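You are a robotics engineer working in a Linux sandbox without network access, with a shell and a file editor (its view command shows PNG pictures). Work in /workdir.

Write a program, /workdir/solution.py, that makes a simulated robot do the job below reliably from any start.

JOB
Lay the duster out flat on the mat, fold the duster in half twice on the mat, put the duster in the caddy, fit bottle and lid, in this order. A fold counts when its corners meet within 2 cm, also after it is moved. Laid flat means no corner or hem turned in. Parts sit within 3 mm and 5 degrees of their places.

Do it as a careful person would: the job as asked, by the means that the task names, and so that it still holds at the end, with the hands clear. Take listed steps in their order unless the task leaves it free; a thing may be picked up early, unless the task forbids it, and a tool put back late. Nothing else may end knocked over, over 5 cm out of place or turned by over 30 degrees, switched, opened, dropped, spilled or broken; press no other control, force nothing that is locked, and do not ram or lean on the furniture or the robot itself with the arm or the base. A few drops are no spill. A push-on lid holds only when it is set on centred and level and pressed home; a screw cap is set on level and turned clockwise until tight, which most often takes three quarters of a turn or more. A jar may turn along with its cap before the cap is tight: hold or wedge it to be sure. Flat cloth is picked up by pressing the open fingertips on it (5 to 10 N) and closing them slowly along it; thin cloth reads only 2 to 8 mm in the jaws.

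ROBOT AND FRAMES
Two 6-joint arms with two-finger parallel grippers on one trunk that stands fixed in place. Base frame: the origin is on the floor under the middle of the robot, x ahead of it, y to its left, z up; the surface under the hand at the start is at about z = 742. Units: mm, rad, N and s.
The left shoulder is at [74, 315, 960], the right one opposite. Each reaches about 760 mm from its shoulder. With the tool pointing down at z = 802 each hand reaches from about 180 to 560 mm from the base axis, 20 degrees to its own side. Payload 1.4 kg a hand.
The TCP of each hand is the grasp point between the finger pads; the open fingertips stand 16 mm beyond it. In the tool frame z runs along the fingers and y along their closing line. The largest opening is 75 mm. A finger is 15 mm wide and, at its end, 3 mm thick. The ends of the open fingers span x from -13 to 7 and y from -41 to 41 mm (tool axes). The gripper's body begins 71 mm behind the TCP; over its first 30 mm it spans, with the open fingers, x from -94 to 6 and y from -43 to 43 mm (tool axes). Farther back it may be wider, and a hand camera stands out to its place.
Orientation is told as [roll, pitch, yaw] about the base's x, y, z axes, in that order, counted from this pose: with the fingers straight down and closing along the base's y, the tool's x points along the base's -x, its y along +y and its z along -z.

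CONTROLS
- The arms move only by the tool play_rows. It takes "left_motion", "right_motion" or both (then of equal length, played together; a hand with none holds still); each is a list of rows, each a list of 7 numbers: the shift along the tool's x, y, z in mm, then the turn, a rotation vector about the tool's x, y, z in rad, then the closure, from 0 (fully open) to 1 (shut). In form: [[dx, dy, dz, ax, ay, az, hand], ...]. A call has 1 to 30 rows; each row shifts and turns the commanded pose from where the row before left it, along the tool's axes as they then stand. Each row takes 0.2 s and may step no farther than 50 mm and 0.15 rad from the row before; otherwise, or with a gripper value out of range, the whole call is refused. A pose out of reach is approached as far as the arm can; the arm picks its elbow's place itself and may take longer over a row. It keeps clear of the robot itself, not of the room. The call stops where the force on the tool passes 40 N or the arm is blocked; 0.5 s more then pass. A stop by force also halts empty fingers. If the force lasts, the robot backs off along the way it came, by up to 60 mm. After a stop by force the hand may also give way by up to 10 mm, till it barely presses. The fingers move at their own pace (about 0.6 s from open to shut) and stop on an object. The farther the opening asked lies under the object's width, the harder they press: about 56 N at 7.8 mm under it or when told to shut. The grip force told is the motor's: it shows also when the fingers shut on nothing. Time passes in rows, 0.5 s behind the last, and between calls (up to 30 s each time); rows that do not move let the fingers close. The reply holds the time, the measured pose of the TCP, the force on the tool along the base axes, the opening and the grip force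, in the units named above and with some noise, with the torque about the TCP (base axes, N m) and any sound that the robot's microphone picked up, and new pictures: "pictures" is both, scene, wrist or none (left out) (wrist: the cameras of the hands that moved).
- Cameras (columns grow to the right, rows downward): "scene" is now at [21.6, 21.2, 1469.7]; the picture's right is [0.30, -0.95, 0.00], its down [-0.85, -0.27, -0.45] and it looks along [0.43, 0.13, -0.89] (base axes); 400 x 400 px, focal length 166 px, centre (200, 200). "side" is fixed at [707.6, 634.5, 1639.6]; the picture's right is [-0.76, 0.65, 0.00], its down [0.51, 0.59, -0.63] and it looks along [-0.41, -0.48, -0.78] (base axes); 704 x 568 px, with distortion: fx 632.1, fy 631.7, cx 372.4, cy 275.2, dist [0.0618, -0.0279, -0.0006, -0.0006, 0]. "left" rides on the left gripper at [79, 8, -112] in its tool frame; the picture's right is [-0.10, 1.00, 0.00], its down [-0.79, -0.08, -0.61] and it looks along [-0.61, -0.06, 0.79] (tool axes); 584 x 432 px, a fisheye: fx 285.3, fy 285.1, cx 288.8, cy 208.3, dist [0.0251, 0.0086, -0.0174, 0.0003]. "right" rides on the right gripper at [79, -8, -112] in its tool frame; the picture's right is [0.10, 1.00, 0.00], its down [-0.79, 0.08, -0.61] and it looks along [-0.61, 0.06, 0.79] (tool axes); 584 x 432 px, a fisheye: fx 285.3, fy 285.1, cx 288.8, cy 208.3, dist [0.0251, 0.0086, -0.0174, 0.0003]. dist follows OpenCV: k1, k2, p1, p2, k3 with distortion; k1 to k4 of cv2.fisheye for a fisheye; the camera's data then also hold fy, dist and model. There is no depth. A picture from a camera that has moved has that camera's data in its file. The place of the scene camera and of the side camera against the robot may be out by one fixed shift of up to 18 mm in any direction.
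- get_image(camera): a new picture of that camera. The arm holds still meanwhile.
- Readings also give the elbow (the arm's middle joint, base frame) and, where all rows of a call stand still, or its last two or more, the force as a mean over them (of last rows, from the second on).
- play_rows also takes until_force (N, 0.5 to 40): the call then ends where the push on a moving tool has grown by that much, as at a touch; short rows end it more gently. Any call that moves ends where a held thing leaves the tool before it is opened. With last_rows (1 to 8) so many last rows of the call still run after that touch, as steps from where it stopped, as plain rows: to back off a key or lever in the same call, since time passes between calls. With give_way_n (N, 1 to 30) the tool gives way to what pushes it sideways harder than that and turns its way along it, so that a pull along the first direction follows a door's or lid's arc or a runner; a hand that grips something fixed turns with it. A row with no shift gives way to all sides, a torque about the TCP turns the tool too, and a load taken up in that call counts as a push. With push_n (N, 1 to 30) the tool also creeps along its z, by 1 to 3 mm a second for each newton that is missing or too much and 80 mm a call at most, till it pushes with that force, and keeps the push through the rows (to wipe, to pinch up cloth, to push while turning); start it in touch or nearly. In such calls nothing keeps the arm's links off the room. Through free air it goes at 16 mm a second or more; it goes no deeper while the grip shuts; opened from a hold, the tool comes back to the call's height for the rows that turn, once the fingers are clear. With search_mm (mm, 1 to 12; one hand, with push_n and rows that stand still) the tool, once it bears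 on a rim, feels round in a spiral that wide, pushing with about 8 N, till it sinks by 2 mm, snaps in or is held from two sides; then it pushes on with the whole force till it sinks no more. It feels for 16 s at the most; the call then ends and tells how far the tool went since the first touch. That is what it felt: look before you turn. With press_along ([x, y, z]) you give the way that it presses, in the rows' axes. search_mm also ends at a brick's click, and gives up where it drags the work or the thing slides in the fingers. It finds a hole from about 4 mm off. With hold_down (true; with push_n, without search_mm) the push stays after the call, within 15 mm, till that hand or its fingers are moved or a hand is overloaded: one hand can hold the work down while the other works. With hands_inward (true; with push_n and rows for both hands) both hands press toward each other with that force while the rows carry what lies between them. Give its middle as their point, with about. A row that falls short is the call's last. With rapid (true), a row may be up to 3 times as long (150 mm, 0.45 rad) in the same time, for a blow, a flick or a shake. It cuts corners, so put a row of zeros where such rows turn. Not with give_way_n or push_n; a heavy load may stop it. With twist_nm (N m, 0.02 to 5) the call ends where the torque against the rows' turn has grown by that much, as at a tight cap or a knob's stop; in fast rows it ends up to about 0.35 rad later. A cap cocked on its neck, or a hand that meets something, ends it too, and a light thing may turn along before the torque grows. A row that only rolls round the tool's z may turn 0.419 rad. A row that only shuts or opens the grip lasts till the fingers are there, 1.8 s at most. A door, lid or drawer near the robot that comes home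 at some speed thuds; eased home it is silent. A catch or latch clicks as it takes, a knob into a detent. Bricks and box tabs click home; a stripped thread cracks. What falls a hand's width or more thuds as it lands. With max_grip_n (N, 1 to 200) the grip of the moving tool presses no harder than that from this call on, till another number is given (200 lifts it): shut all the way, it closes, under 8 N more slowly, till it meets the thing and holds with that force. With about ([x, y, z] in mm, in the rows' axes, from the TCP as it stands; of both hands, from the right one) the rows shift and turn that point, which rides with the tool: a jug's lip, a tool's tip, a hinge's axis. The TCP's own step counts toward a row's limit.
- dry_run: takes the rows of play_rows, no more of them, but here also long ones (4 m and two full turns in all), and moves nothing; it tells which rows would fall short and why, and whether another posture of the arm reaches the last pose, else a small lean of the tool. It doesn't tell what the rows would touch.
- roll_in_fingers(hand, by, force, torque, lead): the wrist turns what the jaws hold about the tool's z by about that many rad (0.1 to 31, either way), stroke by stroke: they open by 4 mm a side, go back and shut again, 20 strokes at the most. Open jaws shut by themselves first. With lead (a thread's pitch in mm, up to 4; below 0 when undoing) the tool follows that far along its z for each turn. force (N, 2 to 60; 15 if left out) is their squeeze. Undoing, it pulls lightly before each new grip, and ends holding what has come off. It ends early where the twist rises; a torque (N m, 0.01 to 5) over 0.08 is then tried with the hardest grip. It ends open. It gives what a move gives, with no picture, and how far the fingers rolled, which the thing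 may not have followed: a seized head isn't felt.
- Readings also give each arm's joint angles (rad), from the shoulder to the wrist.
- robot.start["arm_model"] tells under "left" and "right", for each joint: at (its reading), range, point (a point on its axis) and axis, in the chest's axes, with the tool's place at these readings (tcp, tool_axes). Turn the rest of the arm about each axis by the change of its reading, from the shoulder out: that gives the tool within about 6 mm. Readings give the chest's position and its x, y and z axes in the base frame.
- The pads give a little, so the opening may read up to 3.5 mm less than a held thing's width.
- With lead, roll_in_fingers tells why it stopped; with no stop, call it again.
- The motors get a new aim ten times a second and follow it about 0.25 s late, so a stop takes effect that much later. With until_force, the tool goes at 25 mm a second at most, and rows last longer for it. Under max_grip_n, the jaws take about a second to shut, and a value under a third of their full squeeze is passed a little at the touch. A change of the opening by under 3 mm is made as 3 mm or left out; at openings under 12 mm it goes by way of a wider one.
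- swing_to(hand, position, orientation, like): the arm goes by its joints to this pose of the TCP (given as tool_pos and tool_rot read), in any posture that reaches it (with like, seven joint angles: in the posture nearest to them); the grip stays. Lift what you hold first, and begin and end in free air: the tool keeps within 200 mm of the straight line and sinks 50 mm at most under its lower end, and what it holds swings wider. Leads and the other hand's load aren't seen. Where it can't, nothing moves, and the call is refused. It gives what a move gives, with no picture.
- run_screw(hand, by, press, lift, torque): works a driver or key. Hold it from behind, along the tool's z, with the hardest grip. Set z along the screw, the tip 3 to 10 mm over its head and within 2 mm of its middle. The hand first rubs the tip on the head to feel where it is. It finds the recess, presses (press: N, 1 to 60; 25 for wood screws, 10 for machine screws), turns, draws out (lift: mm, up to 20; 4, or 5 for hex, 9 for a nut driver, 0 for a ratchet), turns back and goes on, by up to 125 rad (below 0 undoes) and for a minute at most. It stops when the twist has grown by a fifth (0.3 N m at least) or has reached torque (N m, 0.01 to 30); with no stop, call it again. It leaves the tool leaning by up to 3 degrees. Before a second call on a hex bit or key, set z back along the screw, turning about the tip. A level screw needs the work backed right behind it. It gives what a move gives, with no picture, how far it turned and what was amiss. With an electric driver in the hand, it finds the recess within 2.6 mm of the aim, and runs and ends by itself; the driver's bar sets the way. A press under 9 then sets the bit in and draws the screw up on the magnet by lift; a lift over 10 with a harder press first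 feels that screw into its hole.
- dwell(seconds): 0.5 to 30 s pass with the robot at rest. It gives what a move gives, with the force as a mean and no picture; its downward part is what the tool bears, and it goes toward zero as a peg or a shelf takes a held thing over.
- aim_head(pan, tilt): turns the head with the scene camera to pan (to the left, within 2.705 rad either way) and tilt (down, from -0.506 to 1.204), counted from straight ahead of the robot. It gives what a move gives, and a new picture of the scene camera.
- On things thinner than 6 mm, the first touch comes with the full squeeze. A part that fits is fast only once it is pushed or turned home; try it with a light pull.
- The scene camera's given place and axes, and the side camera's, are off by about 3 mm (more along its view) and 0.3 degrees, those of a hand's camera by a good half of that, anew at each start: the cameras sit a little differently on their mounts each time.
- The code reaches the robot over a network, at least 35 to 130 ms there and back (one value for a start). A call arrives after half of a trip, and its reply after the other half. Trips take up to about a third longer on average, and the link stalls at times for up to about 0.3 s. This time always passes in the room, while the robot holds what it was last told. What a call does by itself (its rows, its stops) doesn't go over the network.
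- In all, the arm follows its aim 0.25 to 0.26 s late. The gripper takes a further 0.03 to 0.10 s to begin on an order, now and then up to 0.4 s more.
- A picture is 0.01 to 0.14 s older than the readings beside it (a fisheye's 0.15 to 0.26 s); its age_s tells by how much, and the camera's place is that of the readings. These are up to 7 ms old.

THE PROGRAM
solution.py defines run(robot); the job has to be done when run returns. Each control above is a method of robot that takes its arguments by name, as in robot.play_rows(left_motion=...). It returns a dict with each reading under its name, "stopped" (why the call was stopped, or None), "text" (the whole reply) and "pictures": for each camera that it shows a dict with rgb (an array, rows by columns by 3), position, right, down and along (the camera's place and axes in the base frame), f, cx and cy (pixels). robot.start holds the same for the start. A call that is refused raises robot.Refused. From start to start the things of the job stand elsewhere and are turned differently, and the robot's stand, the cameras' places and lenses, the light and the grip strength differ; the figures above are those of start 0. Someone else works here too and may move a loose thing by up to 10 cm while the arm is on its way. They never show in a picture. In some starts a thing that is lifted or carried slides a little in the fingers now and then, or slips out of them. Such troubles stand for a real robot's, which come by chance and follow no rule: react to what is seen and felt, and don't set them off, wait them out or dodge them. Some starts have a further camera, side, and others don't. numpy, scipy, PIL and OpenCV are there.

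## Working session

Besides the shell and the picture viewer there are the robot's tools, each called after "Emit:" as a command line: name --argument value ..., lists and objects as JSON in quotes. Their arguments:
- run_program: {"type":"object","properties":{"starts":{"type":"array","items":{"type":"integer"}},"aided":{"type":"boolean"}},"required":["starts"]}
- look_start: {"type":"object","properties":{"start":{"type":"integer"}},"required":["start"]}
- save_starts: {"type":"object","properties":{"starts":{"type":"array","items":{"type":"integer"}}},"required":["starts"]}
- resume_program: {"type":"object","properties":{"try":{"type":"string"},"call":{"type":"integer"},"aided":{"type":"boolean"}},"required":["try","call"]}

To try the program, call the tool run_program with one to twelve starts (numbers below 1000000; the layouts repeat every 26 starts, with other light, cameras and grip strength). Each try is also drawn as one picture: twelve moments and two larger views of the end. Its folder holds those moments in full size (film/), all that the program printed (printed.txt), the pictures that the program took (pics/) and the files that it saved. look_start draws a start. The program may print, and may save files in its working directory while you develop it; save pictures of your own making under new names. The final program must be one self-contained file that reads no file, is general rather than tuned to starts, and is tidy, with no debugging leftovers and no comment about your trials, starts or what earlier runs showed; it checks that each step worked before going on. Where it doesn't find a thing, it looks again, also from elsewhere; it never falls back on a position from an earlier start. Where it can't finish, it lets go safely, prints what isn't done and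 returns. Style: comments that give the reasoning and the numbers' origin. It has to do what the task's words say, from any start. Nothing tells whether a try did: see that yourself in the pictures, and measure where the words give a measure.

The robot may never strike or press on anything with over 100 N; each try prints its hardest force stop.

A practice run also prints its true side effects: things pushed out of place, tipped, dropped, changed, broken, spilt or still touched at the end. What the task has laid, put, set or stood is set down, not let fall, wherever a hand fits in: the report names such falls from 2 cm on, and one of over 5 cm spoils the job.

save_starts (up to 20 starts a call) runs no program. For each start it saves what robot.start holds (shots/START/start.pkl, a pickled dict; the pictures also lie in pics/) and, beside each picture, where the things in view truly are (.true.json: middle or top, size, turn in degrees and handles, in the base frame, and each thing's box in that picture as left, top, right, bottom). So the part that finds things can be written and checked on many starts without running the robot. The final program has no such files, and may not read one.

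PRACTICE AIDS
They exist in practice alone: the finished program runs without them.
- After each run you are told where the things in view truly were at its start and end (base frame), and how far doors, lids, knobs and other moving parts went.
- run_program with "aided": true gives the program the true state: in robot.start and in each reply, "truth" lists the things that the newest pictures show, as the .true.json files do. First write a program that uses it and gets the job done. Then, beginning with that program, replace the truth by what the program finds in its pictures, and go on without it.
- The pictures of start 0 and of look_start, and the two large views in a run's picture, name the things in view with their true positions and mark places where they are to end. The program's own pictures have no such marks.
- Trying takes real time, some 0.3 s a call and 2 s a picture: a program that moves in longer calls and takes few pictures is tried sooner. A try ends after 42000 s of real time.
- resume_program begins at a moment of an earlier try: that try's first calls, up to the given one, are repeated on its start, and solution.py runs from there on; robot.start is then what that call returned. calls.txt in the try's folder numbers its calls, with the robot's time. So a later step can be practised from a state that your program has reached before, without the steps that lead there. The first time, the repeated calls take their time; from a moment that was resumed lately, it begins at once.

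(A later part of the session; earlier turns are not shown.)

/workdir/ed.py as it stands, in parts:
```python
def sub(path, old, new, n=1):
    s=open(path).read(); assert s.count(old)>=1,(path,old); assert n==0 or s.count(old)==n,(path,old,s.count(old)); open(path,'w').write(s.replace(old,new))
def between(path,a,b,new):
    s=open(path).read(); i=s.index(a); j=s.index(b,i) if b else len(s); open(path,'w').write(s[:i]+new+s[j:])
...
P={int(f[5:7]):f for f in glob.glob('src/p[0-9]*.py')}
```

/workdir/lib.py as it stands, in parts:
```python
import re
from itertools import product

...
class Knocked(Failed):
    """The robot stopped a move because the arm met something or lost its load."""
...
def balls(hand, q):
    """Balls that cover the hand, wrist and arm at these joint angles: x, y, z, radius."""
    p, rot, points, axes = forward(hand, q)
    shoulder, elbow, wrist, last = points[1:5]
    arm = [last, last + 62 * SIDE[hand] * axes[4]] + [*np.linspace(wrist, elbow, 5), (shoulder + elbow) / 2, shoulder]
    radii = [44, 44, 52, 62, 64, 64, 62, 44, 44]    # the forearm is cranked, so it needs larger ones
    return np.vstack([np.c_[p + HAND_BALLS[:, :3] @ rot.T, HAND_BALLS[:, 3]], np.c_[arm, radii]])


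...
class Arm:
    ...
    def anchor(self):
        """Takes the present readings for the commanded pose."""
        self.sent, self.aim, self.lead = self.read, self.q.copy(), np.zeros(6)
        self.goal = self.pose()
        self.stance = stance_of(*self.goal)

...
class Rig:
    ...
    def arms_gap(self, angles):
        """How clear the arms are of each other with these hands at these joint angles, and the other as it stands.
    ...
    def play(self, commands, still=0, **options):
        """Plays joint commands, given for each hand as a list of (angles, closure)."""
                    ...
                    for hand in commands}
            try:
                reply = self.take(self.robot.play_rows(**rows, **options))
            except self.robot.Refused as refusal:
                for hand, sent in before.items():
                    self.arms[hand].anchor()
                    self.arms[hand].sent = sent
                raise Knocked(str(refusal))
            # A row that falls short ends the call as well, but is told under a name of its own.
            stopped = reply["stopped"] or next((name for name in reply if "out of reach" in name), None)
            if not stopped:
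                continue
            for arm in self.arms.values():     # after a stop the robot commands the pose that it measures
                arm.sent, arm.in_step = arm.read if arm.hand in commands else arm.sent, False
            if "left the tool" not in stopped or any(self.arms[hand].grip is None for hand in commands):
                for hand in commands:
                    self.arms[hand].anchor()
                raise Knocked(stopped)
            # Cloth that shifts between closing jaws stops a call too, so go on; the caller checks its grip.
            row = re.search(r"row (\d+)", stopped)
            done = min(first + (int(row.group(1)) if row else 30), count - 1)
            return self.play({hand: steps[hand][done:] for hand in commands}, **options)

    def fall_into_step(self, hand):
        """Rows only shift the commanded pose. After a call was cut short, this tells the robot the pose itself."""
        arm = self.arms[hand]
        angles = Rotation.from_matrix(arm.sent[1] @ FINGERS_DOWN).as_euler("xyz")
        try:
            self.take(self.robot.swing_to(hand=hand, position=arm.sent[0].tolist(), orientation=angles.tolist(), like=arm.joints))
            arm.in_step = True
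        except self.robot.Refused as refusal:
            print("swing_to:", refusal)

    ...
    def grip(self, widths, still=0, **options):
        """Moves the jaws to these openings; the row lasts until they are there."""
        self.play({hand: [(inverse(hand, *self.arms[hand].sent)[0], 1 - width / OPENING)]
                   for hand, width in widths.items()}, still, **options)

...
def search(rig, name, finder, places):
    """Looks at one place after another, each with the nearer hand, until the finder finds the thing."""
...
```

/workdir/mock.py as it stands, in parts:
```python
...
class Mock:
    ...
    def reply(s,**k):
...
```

```bash
cd /workdir && grep -hE "PK |VARIANT|VERDICT|SHORT" runs/047_start*/dev.txt | cut -c1-230 | head -90
```

```text
[270 592s] VARIANT {'roll': 1}
[271 592s] PK before (along,left,z) [[5, -14, 2], [9, 12, 2], [-3, 17, 10]] at [-142.2  382.5  746.5] max 33.23 open 0.27 top 766.00 tips [385.2  42.9 944.7] w 0.00
[275 599s] PK before (short,inward,z) [[-14, 5, 2], [12, 9, 2], [17, -3, 10]] at [306.  137.3 746.5] max 33.23 head -0.14 tips [ 500.1 -308.4 1049.8] w 0.00
[285 615s] PK held (short,inward,z) [[-11, 8, 1], [12, 9, 2], [25, -1, 9]] at [290.8 131.8 746. ] max 38.07 head -0.14 tips [382.2  53.7 754.4] w 3.80
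[289 627s] PK inside (short,inward,z) [[1, 5, 0], [19, 8, -7], [34, -5, -1]] at [ 508.3 -167.9  753. ] max 34.80 head -1.54 tips [ 447.5 -275.2  761.9] w 3.80
[294 635s] PK after (along,left,z) [[0, -5, 0], [19, -7, -7], [33, 8, 0]] at [ 63.2  79.9 753.2] max 35.47 open 0.25 top 780.00 tips [ 493.6 -236.2  965.8] w 0.00
[294 635s] VERDICT seen True true 35.47
[291 608s] VARIANT {'bite': 72}
[295 616s] PK before (along,left,z) [[-5, 13, 3], [-6, 12, 5], [-8, 10, 16]] at [-113.8  362.5  749. ] max 20.22 open 0.26 top 762.00 tips [ 495.2 -198.2 1008. ] w 0.00
[305 628s] PK held (along,left,z) [[-3, 14, 2], [-6, 14, 3], [11, 2, 14]] at [-107.4  378.3  747.8] max 23.79 open 0.24 top 773.00 tips [407.9   7.5 754.5] w 2.00
[308 634s] PK entry (along,left,z) [[-134, 68, 3], [-134, 65, 9], [16, 10, 3]] at [-88.  223.8 746.8] max 161.19 open 0.28 top 832.00 tips [ 484.4 -139.3  810.7] w 2.00
[310 637s] PK rim (along,left,z) [[-132, 85, 5], [-133, 82, 9], [-2, -7, 33]] at [-61.1 182.7 753.8] max 161.70 open 0.28 top 830.00 tips [ 487.2 -194.2  809. ] w 2.00
[313 640s] PK inside (along,left,z) [[-106, 102, -47], [-109, 95, -48], [17, -1, -3]] at [-42.9 110.5 766.5] max 166.36 open 0.27 top 825.00 tips [ 490.8 -265.4  755.4] w 2.00
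[318 648s] PK after (along,left,z) [[-101, 104, -46], [-105, 96, -46], [19, 0, -2]] at [-42.8 109.8 765.5] max 164.78 open 0.28 top 818.00 tips [ 555.6 -217.2  948. ] w 0.00
[318 648s] VERDICT seen False true 164.78
[53 120s] SHORT ["row 1 (row 1: the arm can't take that pose from this posture; short by 0.0 mm and 0.087 rad)"] gap 97.71 [[0.245, 1.216, 0.86, 0.884, 1.203, 1.024], [0.348, 1.039, 1.111, 0.684, 1.399, -0.609]]
[219 491s] SHORT ['row 3 (row 3: the arm would meet the other arm; short by 7.0 mm and 0.087 rad)'] gap -2.76 [[1.0, 0.588, 1.664, 0.486, 1.856, 0.39], [0.284, 1.276, 0.667, 0.936, 1.272, 0.272]]
[220 492s] SHORT ['row 2 (row 2: the arm would meet the other arm; short by 7.0 mm and 0.017 rad)'] gap -2.56 [[0.999, 0.588, 1.66, 0.487, 1.856, 0.368], [0.282, 1.28, 0.646, 0.953, 1.224, 0.272]]
[221 493s] SHORT ['row 2 (row 2: the arm would meet the other arm; short by 3.0 mm and 0.017 rad)'] gap -2.31 [[1.0, 0.589, 1.658, 0.488, 1.856, 0.368], [0.28, 1.291, 0.667, 0.96, 1.183, 0.273]]
[318 694s] SHORT ["row 1 (row 1: the arm can't take that pose from this posture; short by 0.0 mm and 0.07 rad)"] gap 4.64 [[0.818, 0.403, 2.672, -0.759, 1.728, -0.959], [0.805, 0.452, 2.611, -0.696, 1.278, -1.738]]
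[149 318s] VARIANT {'bite': 72}
[153 326s] PK before (along,left,z) [[25, -39, 0], [12, -16, 0], [16, -16, 13]] at [-58.3 407.3 746.2] max 46.32 open 0.27 top 778.00 tips [ 408.8 -350.2 1075.5] w 0.00
[163 340s] PK held (along,left,z) [[25, -36, -2], [5, -10, -2], [21, -19, 5]] at [-63.6 414.5 745.2] max 43.73 open 0.23 top 791.00 tips [365.8 -35.8 757.2] w 4.50
[166 347s] PK entry (along,left,z) [[30, -30, -2], [-1, -5, -2], [22, -18, -1]] at [-73.8 154.1 743.8] max 42.47 open 0.18 top 853.00 tips [ 379.3 -241.3  817.6] w 4.50
[168 350s] PK rim (along,left,z) [[-1, -35, 28], [-9, 3, -10], [-8, -24, 35]] at [-71.2 118.4 764.2] max 54.33 open 0.19 top 849.00 tips [ 379.2 -295.7  813.2] w 4.50
[171 353s] PK inside (along,left,z) [[21, -31, -2], [-12, 10, 9], [16, -20, 3]] at [-71.1  73.6 749.5] max 53.77 open 0.24 top 793.00 tips [ 376.8 -366.4  755.8] w 4.50
[176 361s] PK after (along,left,z) [[21, -31, -2], [-12, 10, 9], [16, -20, 3]] at [-71.1  73.6 749.5] max 53.77 open 0.28 top 781.00 tips [ 480.4 -336.7  953.8] w 0.00
[176 361s] VERDICT seen False true 53.77
[436 937s] VARIANT {'bite': 62}
[440 944s] PK before (along,left,z) [[15, -27, 1], [-1, 7, 1], [67, 130, 14]] at [-89.2 311.8 747. ] max 165.85 open 0.26 top 781.00 tips [ 468.8 -382.1 1047.2] w 0.00
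[149 354s] SHORT ['row 3 (row 3: the arm would meet the other arm; short by 8.0 mm and 0.035 rad)'] gap 2.13 [[1.04, 1.073, 1.06, 1.085, 1.804, 0.788], [0.171, 1.335, 0.576, 1.138, 1.265, 0.449]]
[150 355s] SHORT ['row 2 (row 2: the arm would meet the other arm; short by 13.0 mm and 0.017 rad)'] gap 2.34 [[1.041, 1.07, 1.063, 1.081, 1.805, 0.788], [0.181, 1.322, 0.602, 1.106, 1.247, 0.465]]
[151 356s] SHORT ['row 2 (row 2: the arm would meet the other arm; short by 29.0 mm and 0.122 rad)'] gap -0.41 [[1.042, 1.072, 1.06, 1.082, 1.805, 0.789], [0.184, 1.333, 0.583, 1.114, 1.244, 0.47]]
[153 359s] SHORT ['row 1 (row 1: the arm would meet the other arm; short by 30.0 mm and 0.017 rad)'] gap 2.70 [[1.043, 1.054, 1.072, 1.078, 1.824, 0.792], [0.174, 1.305, 0.629, 1.125, 1.236, 0.463]]
[155 361s] SHORT ['row 1 (row 1: the arm would meet the other arm; short by 6.0 mm and 0.0 rad)'] gap -3.93 [[1.058, 1.026, 1.027, 1.11, 1.82, 0.807], [0.147, 1.236, 0.636, 1.191, 1.223, 0.438]]
[399 936s] SHORT ['row 2 (row 2: the arm would meet the other arm; short by 3.0 mm and 0.017 rad)'] gap 4.81 [[1.039, 1.064, 1.077, 1.075, 1.807, 0.786], [0.185, 1.321, 0.603, 1.115, 1.265, 0.226]]
[400 937s] SHORT ['row 2 (row 2: the arm would meet the other arm; short by 7.0 mm and 0.017 rad)'] gap 0.70 [[1.041, 1.064, 1.075, 1.073, 1.809, 0.786], [0.202, 1.323, 0.598, 1.107, 1.242, 0.246]]
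[401 938s] SHORT ['row 2 (row 2: the arm would meet the other arm; short by 10.0 mm and 0.07 rad)'] gap 0.24 [[1.041, 1.062, 1.079, 1.068, 1.809, 0.786], [0.205, 1.319, 0.612, 1.091, 1.228, 0.255]]
[403 941s] SHORT ['row 1 (row 1: the arm would meet the other arm; short by 30.0 mm and 0.017 rad)'] gap 3.19 [[1.041, 1.057, 1.075, 1.087, 1.831, 0.783], [0.194, 1.308, 0.635, 1.102, 1.215, 0.252]]
[405 943s] SHORT ['row 1 (row 1: the arm would meet the other arm; short by 14.0 mm and 0.017 rad)'] gap 2.02 [[1.052, 1.025, 1.062, 1.092, 1.822, 0.801], [0.165, 1.246, 0.647, 1.179, 1.205, 0.224]]
[203 439s] SHORT ["row 1 (row 1: the arm can't take that pose from this posture; short by 0.0 mm and 0.087 rad)"] gap 2.13 [[0.864, 0.363, 2.551, -0.241, 1.918, -1.056], [0.86, 0.6, 2.633, -0.997, 1.161, -1.728]]
[384 856s] SHORT [] gap 42.24 [[0.264, 0.431, 1.58, 1.13, 1.559, -0.233], [0.602, 1.116, 0.666, 0.366, 1.501, 0.622]]
[65 144s] SHORT [] gap -0.30 [[0.486, 0.615, 1.96, 0.533, 1.583, -0.334], [0.645, 1.069, 1.077, 0.894, 1.555, -1.571]]
[153 317s] VARIANT {'bite': 62}
[157 324s] PK before (along,left,z) [[14, 22, 2], [11, 2, 4], [5, 16, 17]] at [-95.  403.1 748.8] max 26.70 open 0.27 top 760.00 tips [ 481.8 -256.1 1048.8] w 0.00
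[167 337s] PK held (along,left,z) [[14, 21, 2], [26, -7, 4], [28, -3, 15]] at [-92.5 421.3 748.2] max 32.34 open 0.25 top 774.00 tips [358.1 -47.7 758.8] w 7.60
[170 343s] PK entry (along,left,z) [[19, 15, -1], [129, -49, 0], [129, -46, 7]] at [-69.8 223.7 748.5] max 137.64 open 0.27 top 832.00 tips [ 428.6 -233.8  817.5] w 7.60
[172 346s] PK rim (along,left,z) [[22, 12, -2], [125, -69, 2], [116, -68, 10]] at [-51.3 184.1 749.5] max 142.31 open 0.28 top 829.00 tips [ 431.  -289.4  814.3] w 7.60
[175 349s] PK inside (along,left,z) [[22, 10, 2], [100, -98, 2], [106, -101, 10]] at [-38.  125.8 746.5] max 146.75 open 0.28 top 818.00 tips [ 432.5 -360.4  756.2] w 7.60
[180 357s] PK after (along,left,z) [[22, 10, 2], [99, -101, 3], [105, -104, 11]] at [-39.5 125.3 747. ] max 148.20 open 0.30 top 816.00 tips [ 488.7 -319.8  991.6] w 0.00
[180 357s] VERDICT seen False true 148.20
[414 886s] SHORT [] gap 14.95 [[0.628, 0.524, 2.118, 0.495, 1.514, -0.936], [0.707, 0.573, 2.022, 0.499, 1.508, -0.612]]
[193 440s] SHORT ['row 5 (row 5: the arm would meet the other arm; short by 3.0 mm and 0.0 rad)'] gap -14.98 [[0.836, 0.56, 2.05, 0.522, 1.57, -0.129], [0.693, 0.429, 2.278, 0.469, 1.545, -0.466]]
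[129 294s] SHORT ["row 10 (row 10: the arm would meet the robot's body; short by 4.0 mm and 0.0 rad)"] gap 24.78 [[0.079, 1.084, 1.07, 0.991, 1.564, 1.147], [1.122, 1.202, 0.826, 0.956, 0.974, -1.366]]
[202 432s] VARIANT {'bite': 72}
[206 439s] PK before (along,left,z) [[2, -2, 5], [-6, 8, 7], [9, -21, 10]] at [-80.9 390.  748.5] max 32.42 open 0.27 top 767.00 tips [ 421.  -241.2 1063. ] w 0.00
[216 452s] PK held (along,left,z) [[15, -7, 2], [-6, 10, 9], [9, -25, 8]] at [-71.5 413.5 748.8] max 37.87 open 0.25 top 784.00 tips [354.4  54.7 755.3] w 2.60
[220 460s] PK entry (along,left,z) [[19, -1, 4], [-4, 6, 8], [14, -21, 11]] at [-80.7 180.5 748.8] max 32.59 open 0.20 top 848.00 tips [ 382.9 -134.9  818.4] w 2.60
[222 462s] PK rim (along,left,z) [[14, 0, 19], [-6, 6, 4], [13, -24, 12]] at [-80.1 134.5 751.8] max 36.40 open 0.20 top 841.00 tips [ 382.1 -192.4  812.5] w 2.60
[225 465s] PK inside (along,left,z) [[16, 3, -1], [1, 6, 11], [13, -13, 8]] at [-82.5  85.2 758.5] max 22.67 open 0.23 top 783.00 tips [ 382.5 -261.6  755.5] w 2.60
[230 472s] PK after (along,left,z) [[15, 2, -1], [1, 6, 11], [13, -13, 9]] at [-82.8  85.5 758.8] max 22.56 open 0.25 top 781.00 tips [ 479.1 -222.8  948.8] w 0.00
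[230 472s] VERDICT seen True true 22.56
[367 796s] SHORT ['row 2 (row 2: the arm would meet the other arm; short by 26.0 mm and 0.052 rad)'] gap 4.60 [[0.003, 1.155, 0.907, 1.077, 1.552, 0.012], [1.164, 1.256, 0.731, 0.713, 1.07, -0.821]]
```

```bash
cd /workdir; cat sm.py; cat ed.py; cat mres.py; cat mock.py
```

```text
import sys,re,glob
# sm.py run : one line per start with the history
for d in sorted(glob.glob(f'runs/{sys.argv[1]}_start*'),key=lambda d:int(d.split('start')[1])):
    out=[]; op=''
    for l in open(d+'/dev.txt'):
        t=re.match(r'\[\d+ (\d+)s\]',l); t=t[1] if t else ''
        if 'VARIANT' in l: out.append(re.sub(r"[' {}]","",l.split('VARIANT')[1].strip())+'\n   ')
        elif 'IRON' in l: op+='i' if 'cost inf' not in l else 'x'
        elif 'lay way' in l: op+='L+' if 'way 1' in l else 'L-'
        elif ' second ' in l: op+='d'
        elif 'ROUND' in l:
            m=re.search(r'spread (\S+)(?: true (\S+))?',l); out.append(op+(m[2] or m[1]).replace('0.','.')); op=''
        elif 'FOLD' in l:
            m=re.search(r'gaps \[(.*?)\]',l); g=[float(x) for x in m[1].split()] if m else []
            z=re.search(r'size \[(.*?)\]',l)[1].split()
            s='F[%s]%s'%('x'.join('%.0f'%float(x) for x in z),'/'.join('%.0f'%x for x in (sorted(g)[:2] if g and max(g)>200 else [max(g)] if g else [])))
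            if not out[-1].startswith(op+s[:4]) or op!='!': out.append(op+s+'@'+t)
            op=''
        elif 'FAILED' in l: op+='!'
        elif 'in caddy' in l: op+='C'
        elif 'DONE' in l: out.append(l.split('] ')[1].strip()+'@'+t)
    print(d.split('start')[1],' '.join(out))
def sub(path, old, new, n=1):
    s=open(path).read(); assert s.count(old)>=1,(path,old); assert n==0 or s.count(old)==n,(path,old,s.count(old)); open(path,'w').write(s.replace(old,new))
def between(path,a,b,new):
    s=open(path).read(); i=s.index(a); j=s.index(b,i) if b else len(s); open(path,'w').write(s[:i]+new+s[j:])
import glob
P={int(f[5:7]):f for f in glob.glob('src/p[0-9]*.py')}
"""mock resume: python3 mres.py START statefile x y yaw"""
import sys,os,numpy as np,mock
from mock import *
n=int(sys.argv[1]); d='/tmp/mock_res'; os.system(f'rm -rf {d}; mkdir {d}'); m=Mock(n); os.chdir(d)
G={'__name__':'sol'}; exec(compile(open('/workdir/solution.py').read(),'/workdir/solution.py','exec'),G)
rig=G['load_state'](sys.argv[2],None); m.mat=Square(rig.mat.centre,rig.mat.yaw,210)
for h,a in rig.arms.items(): m.pose[h]=a.sent
m.k=4; b=Square([float(x) for x in sys.argv[3:5]],float(sys.argv[5]),(int(sys.argv[6]) if len(sys.argv)>6 else 72,147)); m.poly=b.corners(); m.own=np.c_[m.poly[[0,3,3,0]],[744]*4]; m.start.update(m.reply(pictures=m.start['pictures']))
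L=G['load_state']
def load(p,r):
    rig=L(p,r)
    for a in rig.arms.values(): a.calibration=G['Calibration'](a.hand); a.calibration.mean[:]=0; a.calibration.cov*=1e-6
    return rig
G['load_state']=load; G['find_caddy']=lambda *a:G['Square'](m.T['caddyT']['top'],0,96.3)
G['run'](m); os.system(r"grep -v 'view\|tips' dev.txt | cut -c1-220")
"""Kinematic stand-in for smoke tests: python3 mock.py START"""
import sys,os,pickle,json,glob,runpy,numpy as np,cv2
from scipy.spatial.transform import Rotation
import lib
from lib import *
class Refused(Exception): pass
class Mock:
    Refused=Refused
    def __init__(s,n):
        s.start=pickle.load(open(f'/workdir/shots/{n}/start.pkl','rb')); s.t=0; s.T={}; s.start['pictures'].pop('side',None)
        for f in glob.glob(f'/workdir/shots/{n}/pics/*.true.json'):
            j=json.load(open(f)); j=j if isinstance(j,list) else [v for v in j.values() if isinstance(v,list)][0]
            for t in j: s.T[t['name']+('T' if 'top' in t else '')]=t
        s.start['truth']=list(s.T.values()); s.mat=Square(s.T['matT']['top'],0,210)
        s.pose={h:(np.array(s.start[h+'_tool_pos']),Rotation.from_euler('xyz',s.start[h+'_tool_rot']).as_matrix()@FINGERS_DOWN) for h in SIDE}
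        s.w={h:75. for h in SIDE}; s.held={h:False for h in SIDE}; s.scene=s.start['pictures']['scene']; s.k=0
        c=np.array(s.T['duster']['centre'][:2]); w=s.mat.nearest((430,0),165)
        s.shapes=[c+np.array([(-60,-60),(10,-110),(60,-30),(50,70),(-10,100),(-60,40)]),
                  w+np.array([(150,-150),(150,150),(-20,60),(-150,-150)]), w+np.array([(147,-147),(147,147),(-125,135),(-105,0),(-125,-135)]),
                  w+np.array([(147,-147),(147,147),(-147,147),(-147,-147)]), w+np.array([(0,-150),(0,150),(-150,150),(-150,-150)]),w+np.array([(0,-150),(0,0),(-150,0),(-150,-150)]),w+np.array([(0,0),(0,1),(1,0)])]
        s.poly=s.shapes[0]; s.part={}; s.was={}; s.open={h:True for h in SIDE}
    def reply(s,**k):
        if s.k>=3:
            if not hasattr(s,'own') or s.k==3: s.own=np.c_[s.shapes[3],[744]*4]
            o=s.own.copy()
            for h in SIDE:
                if s.held[h]:
                    near=np.linalg.norm(s.own[:,:2]-s.at[h][:2],axis=1)<70; o[near]+=s.pose[h][0]-s.at[h]
            s.T['duster']['own_corners']=o.tolist()
        r=dict(t=s.t,stopped=None,text='',pictures={},truth=list(s.T.values()))
        for h in SIDE:
            p,R=s.pose[h]; r[h+'_tool_pos']=p.tolist(); r[h+'_tool_rot']=Rotation.from_matrix(R@FINGERS_DOWN).as_euler('xyz').tolist(); r[h+'_width']=s.w[h]; r[h+'_force']=[0,0,0]; r[h+'_finger_force']=0.; r[h+'_joint angles']=[0]*7
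        if all(s.held.values()) and s.pose['left'][0][2]>1000:
            d=s.pose['left'][0]-s.pose['right'][0]; over=max(norm(d)-275,0)/2
            for h in SIDE: r[h+'_tool_pos']=(s.pose[h][0]-SIDE[h]*unit(d)*over).tolist()
        r.update(k); return r
    def play_rows(s,**k):
        for h in SIDE:
            rows=k.get(h+'_motion')
            if not rows: continue
            assert len(rows)<=30
            for r in rows:
                m=3 if k.get('rapid') else 1
                assert norm(r[:3])<=50*m and norm(r[3:6])<=.15*m and 0<=r[6]<=1,r
                p,R=s.pose[h]; s.pose[h]=p+R@r[:3],R@turn(r[3:6]); w=75*(1-r[6])
                if norm((s.pose[h][0]-p)[:2])>9 and s.held[h] and 775<p[2]: s.dir=unit((s.pose[h][0]-p)[:2])
                if w<2.5 and s.w[h]>2.6 and p[2]<790 and s.open[h]: s.held[h]=True; s.__dict__.setdefault('at',{})[h]=p.copy(); s.high=0
                if w<1 and not any(s.held.values()) and p[2]<765 and s.k==2 and not s.open[h] and s.t>s.__dict__.setdefault('ti',s.t)+20: s.k=3; s.poly=s.shapes[3]
                s.open[h]=w>2.5
                if w>9 and s.held[h]:
                    s.held[h]=False
                    if not any(s.held.values()) and (s.k<4 or (s.k==4 and s.high>950) or (s.k==5 and s.mat.outside(p)>0)):
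                        s.k=min(s.k+1,len(s.shapes)-1); s.poly=s.shapes[s.k]
                        if s.k in (4,5):
                            a,b=s.was['left'],s.was['right']; u=unit(a-b); v=left_of(u)*np.sign(left_of(u)@s.dir); c=(a+b)/2; L=147 if s.k==4 else 74
                            s.poly=np.array([c+u*L+v*22,c-u*L+v*22,c-u*L-v*125,c+u*L-v*125]); print('laid',c,v,s.dir)
                            s.own=np.c_[s.poly[[3,2,2,3]] if s.k==4 else s.poly[[1]*4],[744]*4]
                            if s.k==5: s.poly=s.mat.nearest((390,0),100)+np.array([(-72,-72),(72,-72),(72,72),(-72,72)]); s.own=np.c_[s.poly[[0]*4],[744]*4]
                        if s.k==6: s.poly=np.array(s.T['caddyT']['top'][:2])+np.array([(-70,-70),(70,-70),(70,70),(-70,70)])
                if s.held[h]: s.was[h]=s.pose[h][0][:2]; s.high=max(s.high,s.pose[h][0][2])
                s.w[h]=max(w,(w+1.6+3*(s.k>=4))*s.held[h])
                for n,hz,ww in (('polish bottle',16,31),('caddy lid',17,32)):
                    c=np.array(s.T[n]['centre'])+hz*UP
                    if w<ww and (s.part.get(h)==n or norm(c-s.pose[h][0])<14):
                        s.part[h]=n; s.w[h]=ww; s.held[h]=False; s.T[n]['centre']=(s.pose[h][0]-hz*UP).tolist()
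                    elif s.part.get(h)==n: s.part[h]=None; s.T[n]['centre'][2]=742+(52 if hz==16 else 20)
            n=len(rows)
        s.t+=.2*n+.6
        if sum(s.held.values())==1 and s.k==0 and s.t>0:
            h=[h for h in SIDE if s.held[h]][0]; p=s.pose[h][0][:2]; d=unit(s.mat.centre+(0,0)-p); e=np.array([-d[1],d[0]])
            if abs(s.mat.local(p)[1])>170: s.poly=np.array([p,p+d*260+e*75,p+d*390,p+d*290-e*50])
        return s.reply()
    def render(s,pic,hand=None):
        pic=dict(pic); v=View(pic); H,W=v.rgb.shape[:2]; uv=np.stack(np.meshgrid(np.arange(W),np.arange(H)),-1)
        P=v.on_plane(uv.reshape(-1,2),742); im=np.full((H*W,3),(150,155,160),np.float32)
        o=s.mat.outside(P); a=np.clip(.5-o/1.5,0,1)[:,None]; im=im*(1-a)+a*np.array((50,90,150))
        m=np.zeros((2400,2400),np.uint8); cv2.fillPoly(m,[np.round((s.poly+(0,600))*2).astype(np.int32)[:,::-1].copy()],1)
        P=v.on_plane(uv.reshape(-1,2),744); I=np.clip(np.round((P[:,:2]+(0,600))*2),0,2399).astype(int); im[m[I[:,0],I[:,1]]>0]=(200,180,40)
        im=im.reshape(H,W,3)
        if hand: im[behind_gripper(uv,s.w[hand])]=40
        pic['rgb']=im.astype(np.uint8); return pic
    def get_image(s,camera):
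        if camera=='side': raise Refused()
        if camera=='scene': return s.reply(pictures={'scene':s.render(s.scene)})
        pic=dict(s.start['pictures'][camera]); off,M=hand_camera(camera); p,R=s.pose[camera]; A=R@M
        pic.update(position=p+R@off,right=A[:,0],down=A[:,1],along=A[:,2])
        return s.reply(pictures={camera:s.render(pic,camera)})
    def swing_to(s,hand,position,orientation,like=None):
        s.pose[hand]=np.array(position),Rotation.from_euler('xyz',orientation).as_matrix()@FINGERS_DOWN; s.t+=1; return s.reply()
    def dwell(s,seconds): s.t+=seconds; return s.reply()
    def aim_head(s,pan,tilt):
        A=turn(pan*UP)@turn([0,tilt,0])@np.array([[0,0,1],[-1,0,0],[0,-1,0]]); s.scene=dict(s.scene,right=A[:,0],down=A[:,1],along=A[:,2]); s.t+=1
        return s.get_image('scene')
if __name__=='__main__':
    n=int(sys.argv[1]); d=f'/tmp/mock_start{n}'; os.system(f'rm -rf {d}; mkdir {d}'); m=Mock(n); os.chdir(d)
    G={'__name__':'sol'}; exec(compile(open('/workdir/solution.py').read(),'/workdir/solution.py','exec'),G)
    def fake(n,hz):
        def f(view,*a,**k):
            t=m.T[n]; return at(t['centre'],741 if t['centre'][2]<800 else t['centre'][2]-hz), turn(np.radians(t['yaw'])*UP)
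        return f
    for P,n,hz in ((G['Lid'],'caddy lid',20),(G['Bottle'],'polish bottle',52)):
        P.find=P.find_near=staticmethod(fake(n,hz)); P.is_home=staticmethod(lambda *a:True); P.caddy_under=staticmethod(lambda v,p,c:c)
    G['find_caddy']=lambda *a:G['Square'](m.T['caddyT']['top'],np.radians(m.T['caddyT']['yaw']+90),96.3)
    G["DEV"]["mock"]=1; G["run"](m); print(sys.argv[1],'ended',m.t)
```

```bash
cd /workdir && head -c 1500 runs/047_start72/calls.txt; echo; python3 sm.py 047; ls runs/047_start72 | head -30; cat f1.py
```

```text
1 3.1 s play_rows
2 4.2 s aim_head
3 11.1 s play_rows
4 11.1 s get_image
5 11.3 s get_image
6 16.1 s play_rows
7 16.2 s get_image
8 16.4 s get_image
9 20.9 s play_rows
10 25.5 s play_rows
11 25.5 s get_image
12 28.9 s play_rows
13 29.0 s get_image
14 32.3 s play_rows
15 35.9 s play_rows
16 36.0 s get_image
17 42.6 s play_rows
18 42.6 s get_image
19 42.8 s get_image
20 48.4 s play_rows
21 53.8 s play_rows
22 53.8 s get_image
23 55.8 s play_rows
24 56.7 s play_rows
25 57.5 s play_rows
26 58.6 s play_rows
27 60.8 s play_rows
28 62.7 s play_rows
29 66.2 s play_rows
30 70.0 s play_rows
31 73.0 s play_rows
32 79.7 s play_rows
33 80.7 s play_rows
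34 86.7 s play_rows
35 86.7 s get_image
36 90.2 s play_rows
37 90.2 s get_image
38 92.1 s play_rows
39 93.1 s play_rows
40 93.8 s play_rows
41 95.0 s play_rows
42 97.2 s play_rows
43 98.8 s play_rows
44 102.9 s play_rows
45 104.0 s play_rows
46 105.2 s play_rows
47 106.4 s play_rows
48 107.6 s play_rows
49 114.7 s play_rows
50 115.6 s play_rows
51 116.8 s play_rows
52 119.0 s play_rows
53 120.4 s play_rows
54 125.4 s play_rows
55 125.5 s get_image
56 125.6 s get_image
57 131.1 s play_rows
58 134.6 s play_rows
59 134.7 s get_image
60 136.3 s play_rows
61 137.3 s play_rows
62 138.1 s play_rows
63 139.3 s play_rows
64 141.5 s play_rows
65 142.9 s play_rows
66 145.9 s play_rows
67 149.7 s play_rows
68 153.1 s play_rows
69 159.7 s play_rows
70 160.9 s play_rows
71 165.9 s play_rows
72 165.9 s get_image
73 172.0 s play_rows
74 172.1 s get_image
7
62 .20 dL+.64 dL+.54 dL+dL-.70 L+.88 i.94 i.97 L-.92 i.99 F[141x301]11/16@536 F[154x145]33@592 roll:1
    CF[149x146]36@635 .31 dL+.54 dL+.46
63 .23 dL+.28 dL+.42 L-.42 dL+dL-.82 i.88 xi.96 i.97 L-.92 i.96 i.98 F[148x300]7/17@554 F[148x147]20@608 bite:72
    CF[182x153]165@648 .24 d!.18 dL+.41 dL+.33
64 .24 dL+dL-.91 i.97 i1.00 F[140x299]11/12@258 !.48 L+.90 i.99 i1.00 F[144x295]6/15@409 !.49 L-.42 dL+.52 L-.73 i.80 i.84 xL-.79 i.88 i.90 xL+.82 i.91 i.91 xL-.80 i.89 xi.91
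65 .24 dL+!.45 dL+.36 dL+dL-.82 i.89 i.94 i.98 i1.00 !!!.50 L+.90 i.97 i.99 F[147x300]4/7@646 !.27 dL-dL+.84 i.85 i.88 i.95
66 .21 dL+dL-.94 i.96 i.99 F[147x298]11/11@262 F[160x149]46@318 bite:72
    CF[151x163]54@361 .19 dL+.31 L+.27 dL+.51 dL+.56 dL+dL-.86 i.91 i.95 i.98 i.98
67 .23 dL+dL-.88 i.94 i.96 i.99 F[140x298]18/32@281 !.51 L+.92 i.97 L-.80 i.95 i.97 L+.81 i.87 i.94 xi.96 L-.90 i.94 i.98 xL+.88 i.96 xi.99 L-.92 i.94 i.99 F[146x295]6/12@883 F[147x146]166@937 bite:62
   
68 .19 d.22 dL+.50 L-.89 i.92 i.99 i.99 !!!!!.51 L-.46 dL+.47 dL+dL+.33 dL+.40 L-.83 i.85 i.88 i.96 i.97
69 .18 dL+.40 L+.44 L+.48 L+.59 L-.93 i.98 xi.99 F[147x302]9/23@397 !.27 dL+.29 dL+.54 L-.90 i.91 i.92 xi.96 L-.95 i.98 i.99 F[141x307]26/40@873 !.48 L+.46
70 .23 dL-.57 L+.86 i.96 i.97 F[148x298]16/25@262 F[151x149]27@317 bite:62
    CF[189x154]148@357 .22 dL+.38 dL-dL+.55 L+.57 dL+dL-.84 i.87 i.97 i.99 L-.89 i.96
71 .17 dL+.37 dL+dL-.38 dL+.34 L+dL-!.61 L-.62 dL+.47 L+.49 dL+.46 L+.51 dL+dL-.78 i.89
72 .23 dL+.42 dL+dL-.83 i.93 i!.96 i.99 F[145x297]7/14@371 F[158x146]32@432 bite:72
    CF[142x163]23@472
73 .22 dL+.43 L-.79 L+.91 i.91 i.89 xL-.88 i.89 i.95 i.98 i.98 F[138x304]8/20@449 !.50 L-.49 dL+.50 L+.56 L+.63 L-.90 i.93 i!.97 i.99 i1.00 F[147x296]4/5@901
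calls.txt
dev.txt
film
film.png
pics
printed.txt
solution.py
state_0_149.pkl
state_1_170.pkl
state_2_202.pkl
views
import sys,glob,re,numpy as np
for d in sorted(glob.glob(f'runs/{sys.argv[1]}_start*')):
    L=open(d+'/dev.txt').read().split('\n'); last=None;flat=None;pin=[]
    for l in L:
        m=re.search(r'\] view \d+ (\S+).*(\[\[.*\]\])',l)
        if m: last=np.array(eval(m[2]),float); lab=m[1]
        if m and lab=='draped': dr=last
        if 'flat?' in l: flat=l.split('flat?')[1][:62]; fc=last
        if 'PINCH' in l: pin=pin[-1:]+[re.search(r'PINCH (\w).*Spot \[(.*?)\].*own (\d) (\S+).*err \[(.*?)\]',l)]
        if 'lifted [' in l: w=l.split('lifted')[1]
        if '] drape' in l: way=np.array([float(x) for x in re.search(r'way \[(.*?)\]',l)[1].split()])/100; tw=re.search(r'twist (\S+)',l)[1]; run=re.search(r'run (\d+)',l)[1]
        if 'FOLD' in l and float(re.search(r'size \[\s*\S+\s+(\S+?)\s*\]',l)[1])>250:
            ax=np.array([-way[1],way[0]]); out=[]
            o=np.argsort(last[:,:2]@ax)
            for pair in (o[:2],o[2:]):
                a,b=pair[np.argsort(last[pair,2])]; e=last[b]-last[a]; out.append('[%3d %3d z%d/%d]'%(e[:2]@way,e[:2]@ax,last[a,2]-742,last[b,2]-742))
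            print(d[-2:],l.split(']')[0][-4:],'near/far top-bottom (way,far)',*out,'w',w,'tw',tw,run,'own',[p[4] for p in pin],'diag %.0f'%(np.linalg.norm(fc[0]-fc[2])-np.linalg.norm(fc[1]-fc[3])),'z',(fc[:,2]-742).astype(int),flat)
```

```bash
cd /workdir && cp -r src old/src_047 && cat > /tmp/e.py <<'EOF'
import sys; sys.path.insert(0,'/workdir')
from ed import *
sub(P[1], "radii = [44, 44, 52, 62, 64, 64, 62, 44, 44]", "radii = [44, 44, 52, 62, 64, 74, 76, 44, 44]")
sub(P[1], "from itertools import product", "from itertools import permutations, product")
between(P[3], "            # A row that falls short ends the call as well", "    def fall_into_step", '''            # A row that falls short ends the call as well, but is told under a name of its own.
            stopped = reply["stopped"] or next((str(reply[name]) for name in reply if "out of reach" in name), None)
            if not stopped:
                continue
            say('SHORT', [reply[n] for n in reply if 'out of reach' in n], 'gap', self.arms_gap({h: a.q + a.calibration.mean[:6] for h, a in self.arms.items()}), [np.round(a.q, 3).tolist() for a in self.arms.values()]) #DEV
            for arm in self.arms.values():     # after a stop the robot commands the pose that it measures
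                arm.sent, arm.in_step = arm.read if arm.hand in commands else arm.sent, False
            # Cloth that shifts between closing jaws stops a call too; the caller checks its grip. A near miss does no harm either.
            row, short = re.search(r"row (\\d+)", stopped), re.search(r"short by ([\\d.]+) mm and ([\\d.]+) rad", stopped)
            near_miss = not reply["stopped"] and short and float(short[1]) <= 10 and float(short[2]) <= 0.1
            if not near_miss and ("left the tool" not in stopped or any(self.arms[hand].grip is None for hand in commands)):
                for hand in commands:
                    self.arms[hand].anchor()
                raise Knocked(stopped)
            done = first + (int(row[1]) if row else 30)
            if done < count or not near_miss:
                self.play({hand: steps[hand][min(done, count - 1):] for hand in commands}, **options)
            return

''')
EOF
python3 /tmp/e.py; grep -h "SHORT\|STOPPED" -A2 runs/047_start64/dev.txt | cut -c1-200 | head -30; grep -n "out of reach" -r runs/047_start64/printed.txt | head; cat t70.py; cat fk.py
```

```text
from fk import *
import time,sys
for sl in ([0.9,1.1,1.27,1.4],[-0.9,-1.1,-1.27,-1.4]):
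  G['SLANTS']=sl
  for mat in [(380,-50),(380,100),(380,150),(430,0),(430,150),(480,-50),(480,0),(480,50),(480,100),(480,150),(530,100),(530,150)]:
    rig=fake(mat); t=time.time()
    try: g,d=plan_folds(rig,Square(work_square(rig).centre,0,(147.,147.)))
    except Failed as f: print(mat,f); continue
    p=Doubling(rig,Square(d.centre,heading(d.way),(72,147.5)))
    c,s=p.astride(p.corner)
    print(mat,'%.1fs'%(time.time()-t),p.first,'c',d.centre,'slant %.2f run %d cost %.2f'%(d.slant,d.run,d.cost()),'| dbl %.2f'%p.cost,p.lean,'astride %.2f'%c,'apex',p.place(p.length/2,p.width,0).round(),'diag %.2f'%heading(p.across-p.way))
import numpy as np
G={'__name__':'sol'}; exec(compile(open('/workdir/solution.py').read(),'solution.py','exec'),G); globals().update({k:v for k,v in G.items() if k!='__name__'})
G['say']=lambda *a:None
class A: pass
def fake(mat,left=210):
    rig=object.__new__(Rig); rig.mat=Square(mat,0,210); rig.room={'caddy':(Square(np.array(mat)+(-40,-345),0,100),795.)}
    rig.room.update(leaflet_boxes(rig.mat,210)); rig.arms={}; rig.chance=np.random.default_rng(0)
    rig.floor=Square(rig.mat.place((0,(left-210)/2)),0,(210,(left+210)/2))
    for h in SIDE:
        a=A(); a.goal=rest_stance(h).pose(h); a.calibration=Calibration(h); a.calibration.mean[24:26]=0; rig.arms[h]=a
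    return rig
```

```bash
cd /workdir && for s in 63 66 70 72; do grep -B6 -A0 "PK held" runs/047_start$s/dev.txt | grep -E "PINCH|tips right|FOLD" | head -3 | cut -c1-260; grep "FOLD" runs/047_start$s/dev.txt | sed -n 2p | cut -c1-100; done; cat pv.py
```

```text
[301 623s] PINCH right Spot [383.8 -43.5 744. ] q 0.00 angle 0.00 own 1 158.43 bite 72 draw 36.00 cost 0.00 yaw -23 pitch -0.00 shift [0. 0. 0.] err [ 1.  -3.  -0.9] F [ 5.7  2.3 10.7]
[304 628s]   tips right [407.9   7.5 754.5] w 2.00
[291 608s] FOLD size [148.1 147.2] at [413.  24.] yaw -0.41 stray -4.52 3.39 spread 0.25 gaps [13.7 
[159 336s] PINCH right Spot [345.4 -93.5 744. ] q 0.00 angle 0.00 own 2 149.89 bite 72 draw 36.00 cost 0.00 yaw -19 pitch -0.00 shift [0. 0. 0.] err [-2.8  0.8 -0.9] F [2.3 1.2 8.5]
[162 340s]   tips right [365.8 -35.8 757.2] w 4.50
[149 318s] FOLD size [160.1 149.3] at [370.3 -23.2] yaw -0.34 stray -13.30 8.58 spread 0.27 gaps [46
[163 333s] PINCH right Spot [341.5 -95.2 744. ] q 0.00 angle 0.00 own 3 145.05 bite 62 draw 31.00 cost 0.00 yaw -22 pitch -0.00 shift [0. 0. 0.] err [-1.3  0.4  3.4] F [ 3.   1.  10.5]
[166 337s]   tips right [358.1 -47.7 758.8] w 7.60
[153 317s] FOLD size [151.  149.4] at [370.5 -26.3] yaw -0.40 stray -3.69 2.07 spread 0.26 gaps [11.
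[212 448s] PINCH right Spot [343.   -2.8 744. ] q 0.00 angle 0.00 own 3 152.44 bite 72 draw 36.00 cost 0.00 yaw -11 pitch -0.00 shift [0. 0. 0.] err [-1.  -0.7  4. ] F [-1.1 -1.3  9.7]
[215 452s]   tips right [354.4  54.7 755.3] w 2.60
[202 432s] FOLD size [158.3 146.3] at [357.1  69. ] yaw -0.19 stray -11.93 5.47 spread 0.27 gaps [12
import sys,glob,re
from ld import *
# pv.py run cols s,s regex : views whose label matches, cropped about the duster
run,cols,starts,pat=sys.argv[1],int(sys.argv[2]),sys.argv[3].split(','),sys.argv[4]
after=sys.argv[5] if len(sys.argv)>5 else None; N=int(sys.argv[6]) if len(sys.argv)>6 else 99; SZ=int(sys.argv[7]) if len(sys.argv)>7 else 300
ims=[];labs=[]
for s in starts:
    s,_,occ=s.partition(':'); occ=int(occ or 0); on=after is None; n=0
    for l in open(f'runs/{run}_start{s}/dev.txt'):
        if not on and re.search(after,l): on=occ==0; occ-=1
        m=re.search(r'\] view (\d+) (\S+) (\w*)',l)
        if not(on and m and re.search(pat,m[2]+' '+m[3])) or n>=N: continue
        n+=1; i=int(m[1]); v=load(run,s,i); uv=v.project(v.C)
        c=v.project(np.array(v.truth['duster']['centre'])+v.off)[0]
        H=int(v.focal[0]*175/norm(np.array(v.truth['duster']['centre'])+v.off-v.p)); H=min(H,200)
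        if 'side' not in v.label and 'scene' not in v.label: c=np.clip(c,(H,H),(584-H,432-H))
        k=SZ/2/H; im=cv2.resize(cv2.getRectSubPix(v.rgb[:,:,::-1].copy(),(2*H,2*H),tuple(map(float,c))),None,fx=k,fy=k,interpolation=cv2.INTER_CUBIC); uv=(uv-c+H)*k
        im=cv2.resize(im,(SZ,SZ))
        for j,p in enumerate(uv): cv2.putText(im,str(j),tuple(int(np.clip(x,-99,999))+d for x,d in zip(p,(-4,4))),0,.4,(0,0,255),1)
        ims.append(im); labs.append(f'{s} {i} {v.label} {getattr(v,"hand","")}')
    while len(ims)%cols and N<99: ims.append(np.zeros((SZ,SZ,3),np.uint8)); labs.append('')
mont(ims,cols,'v/a.png',1.0,labs)
```

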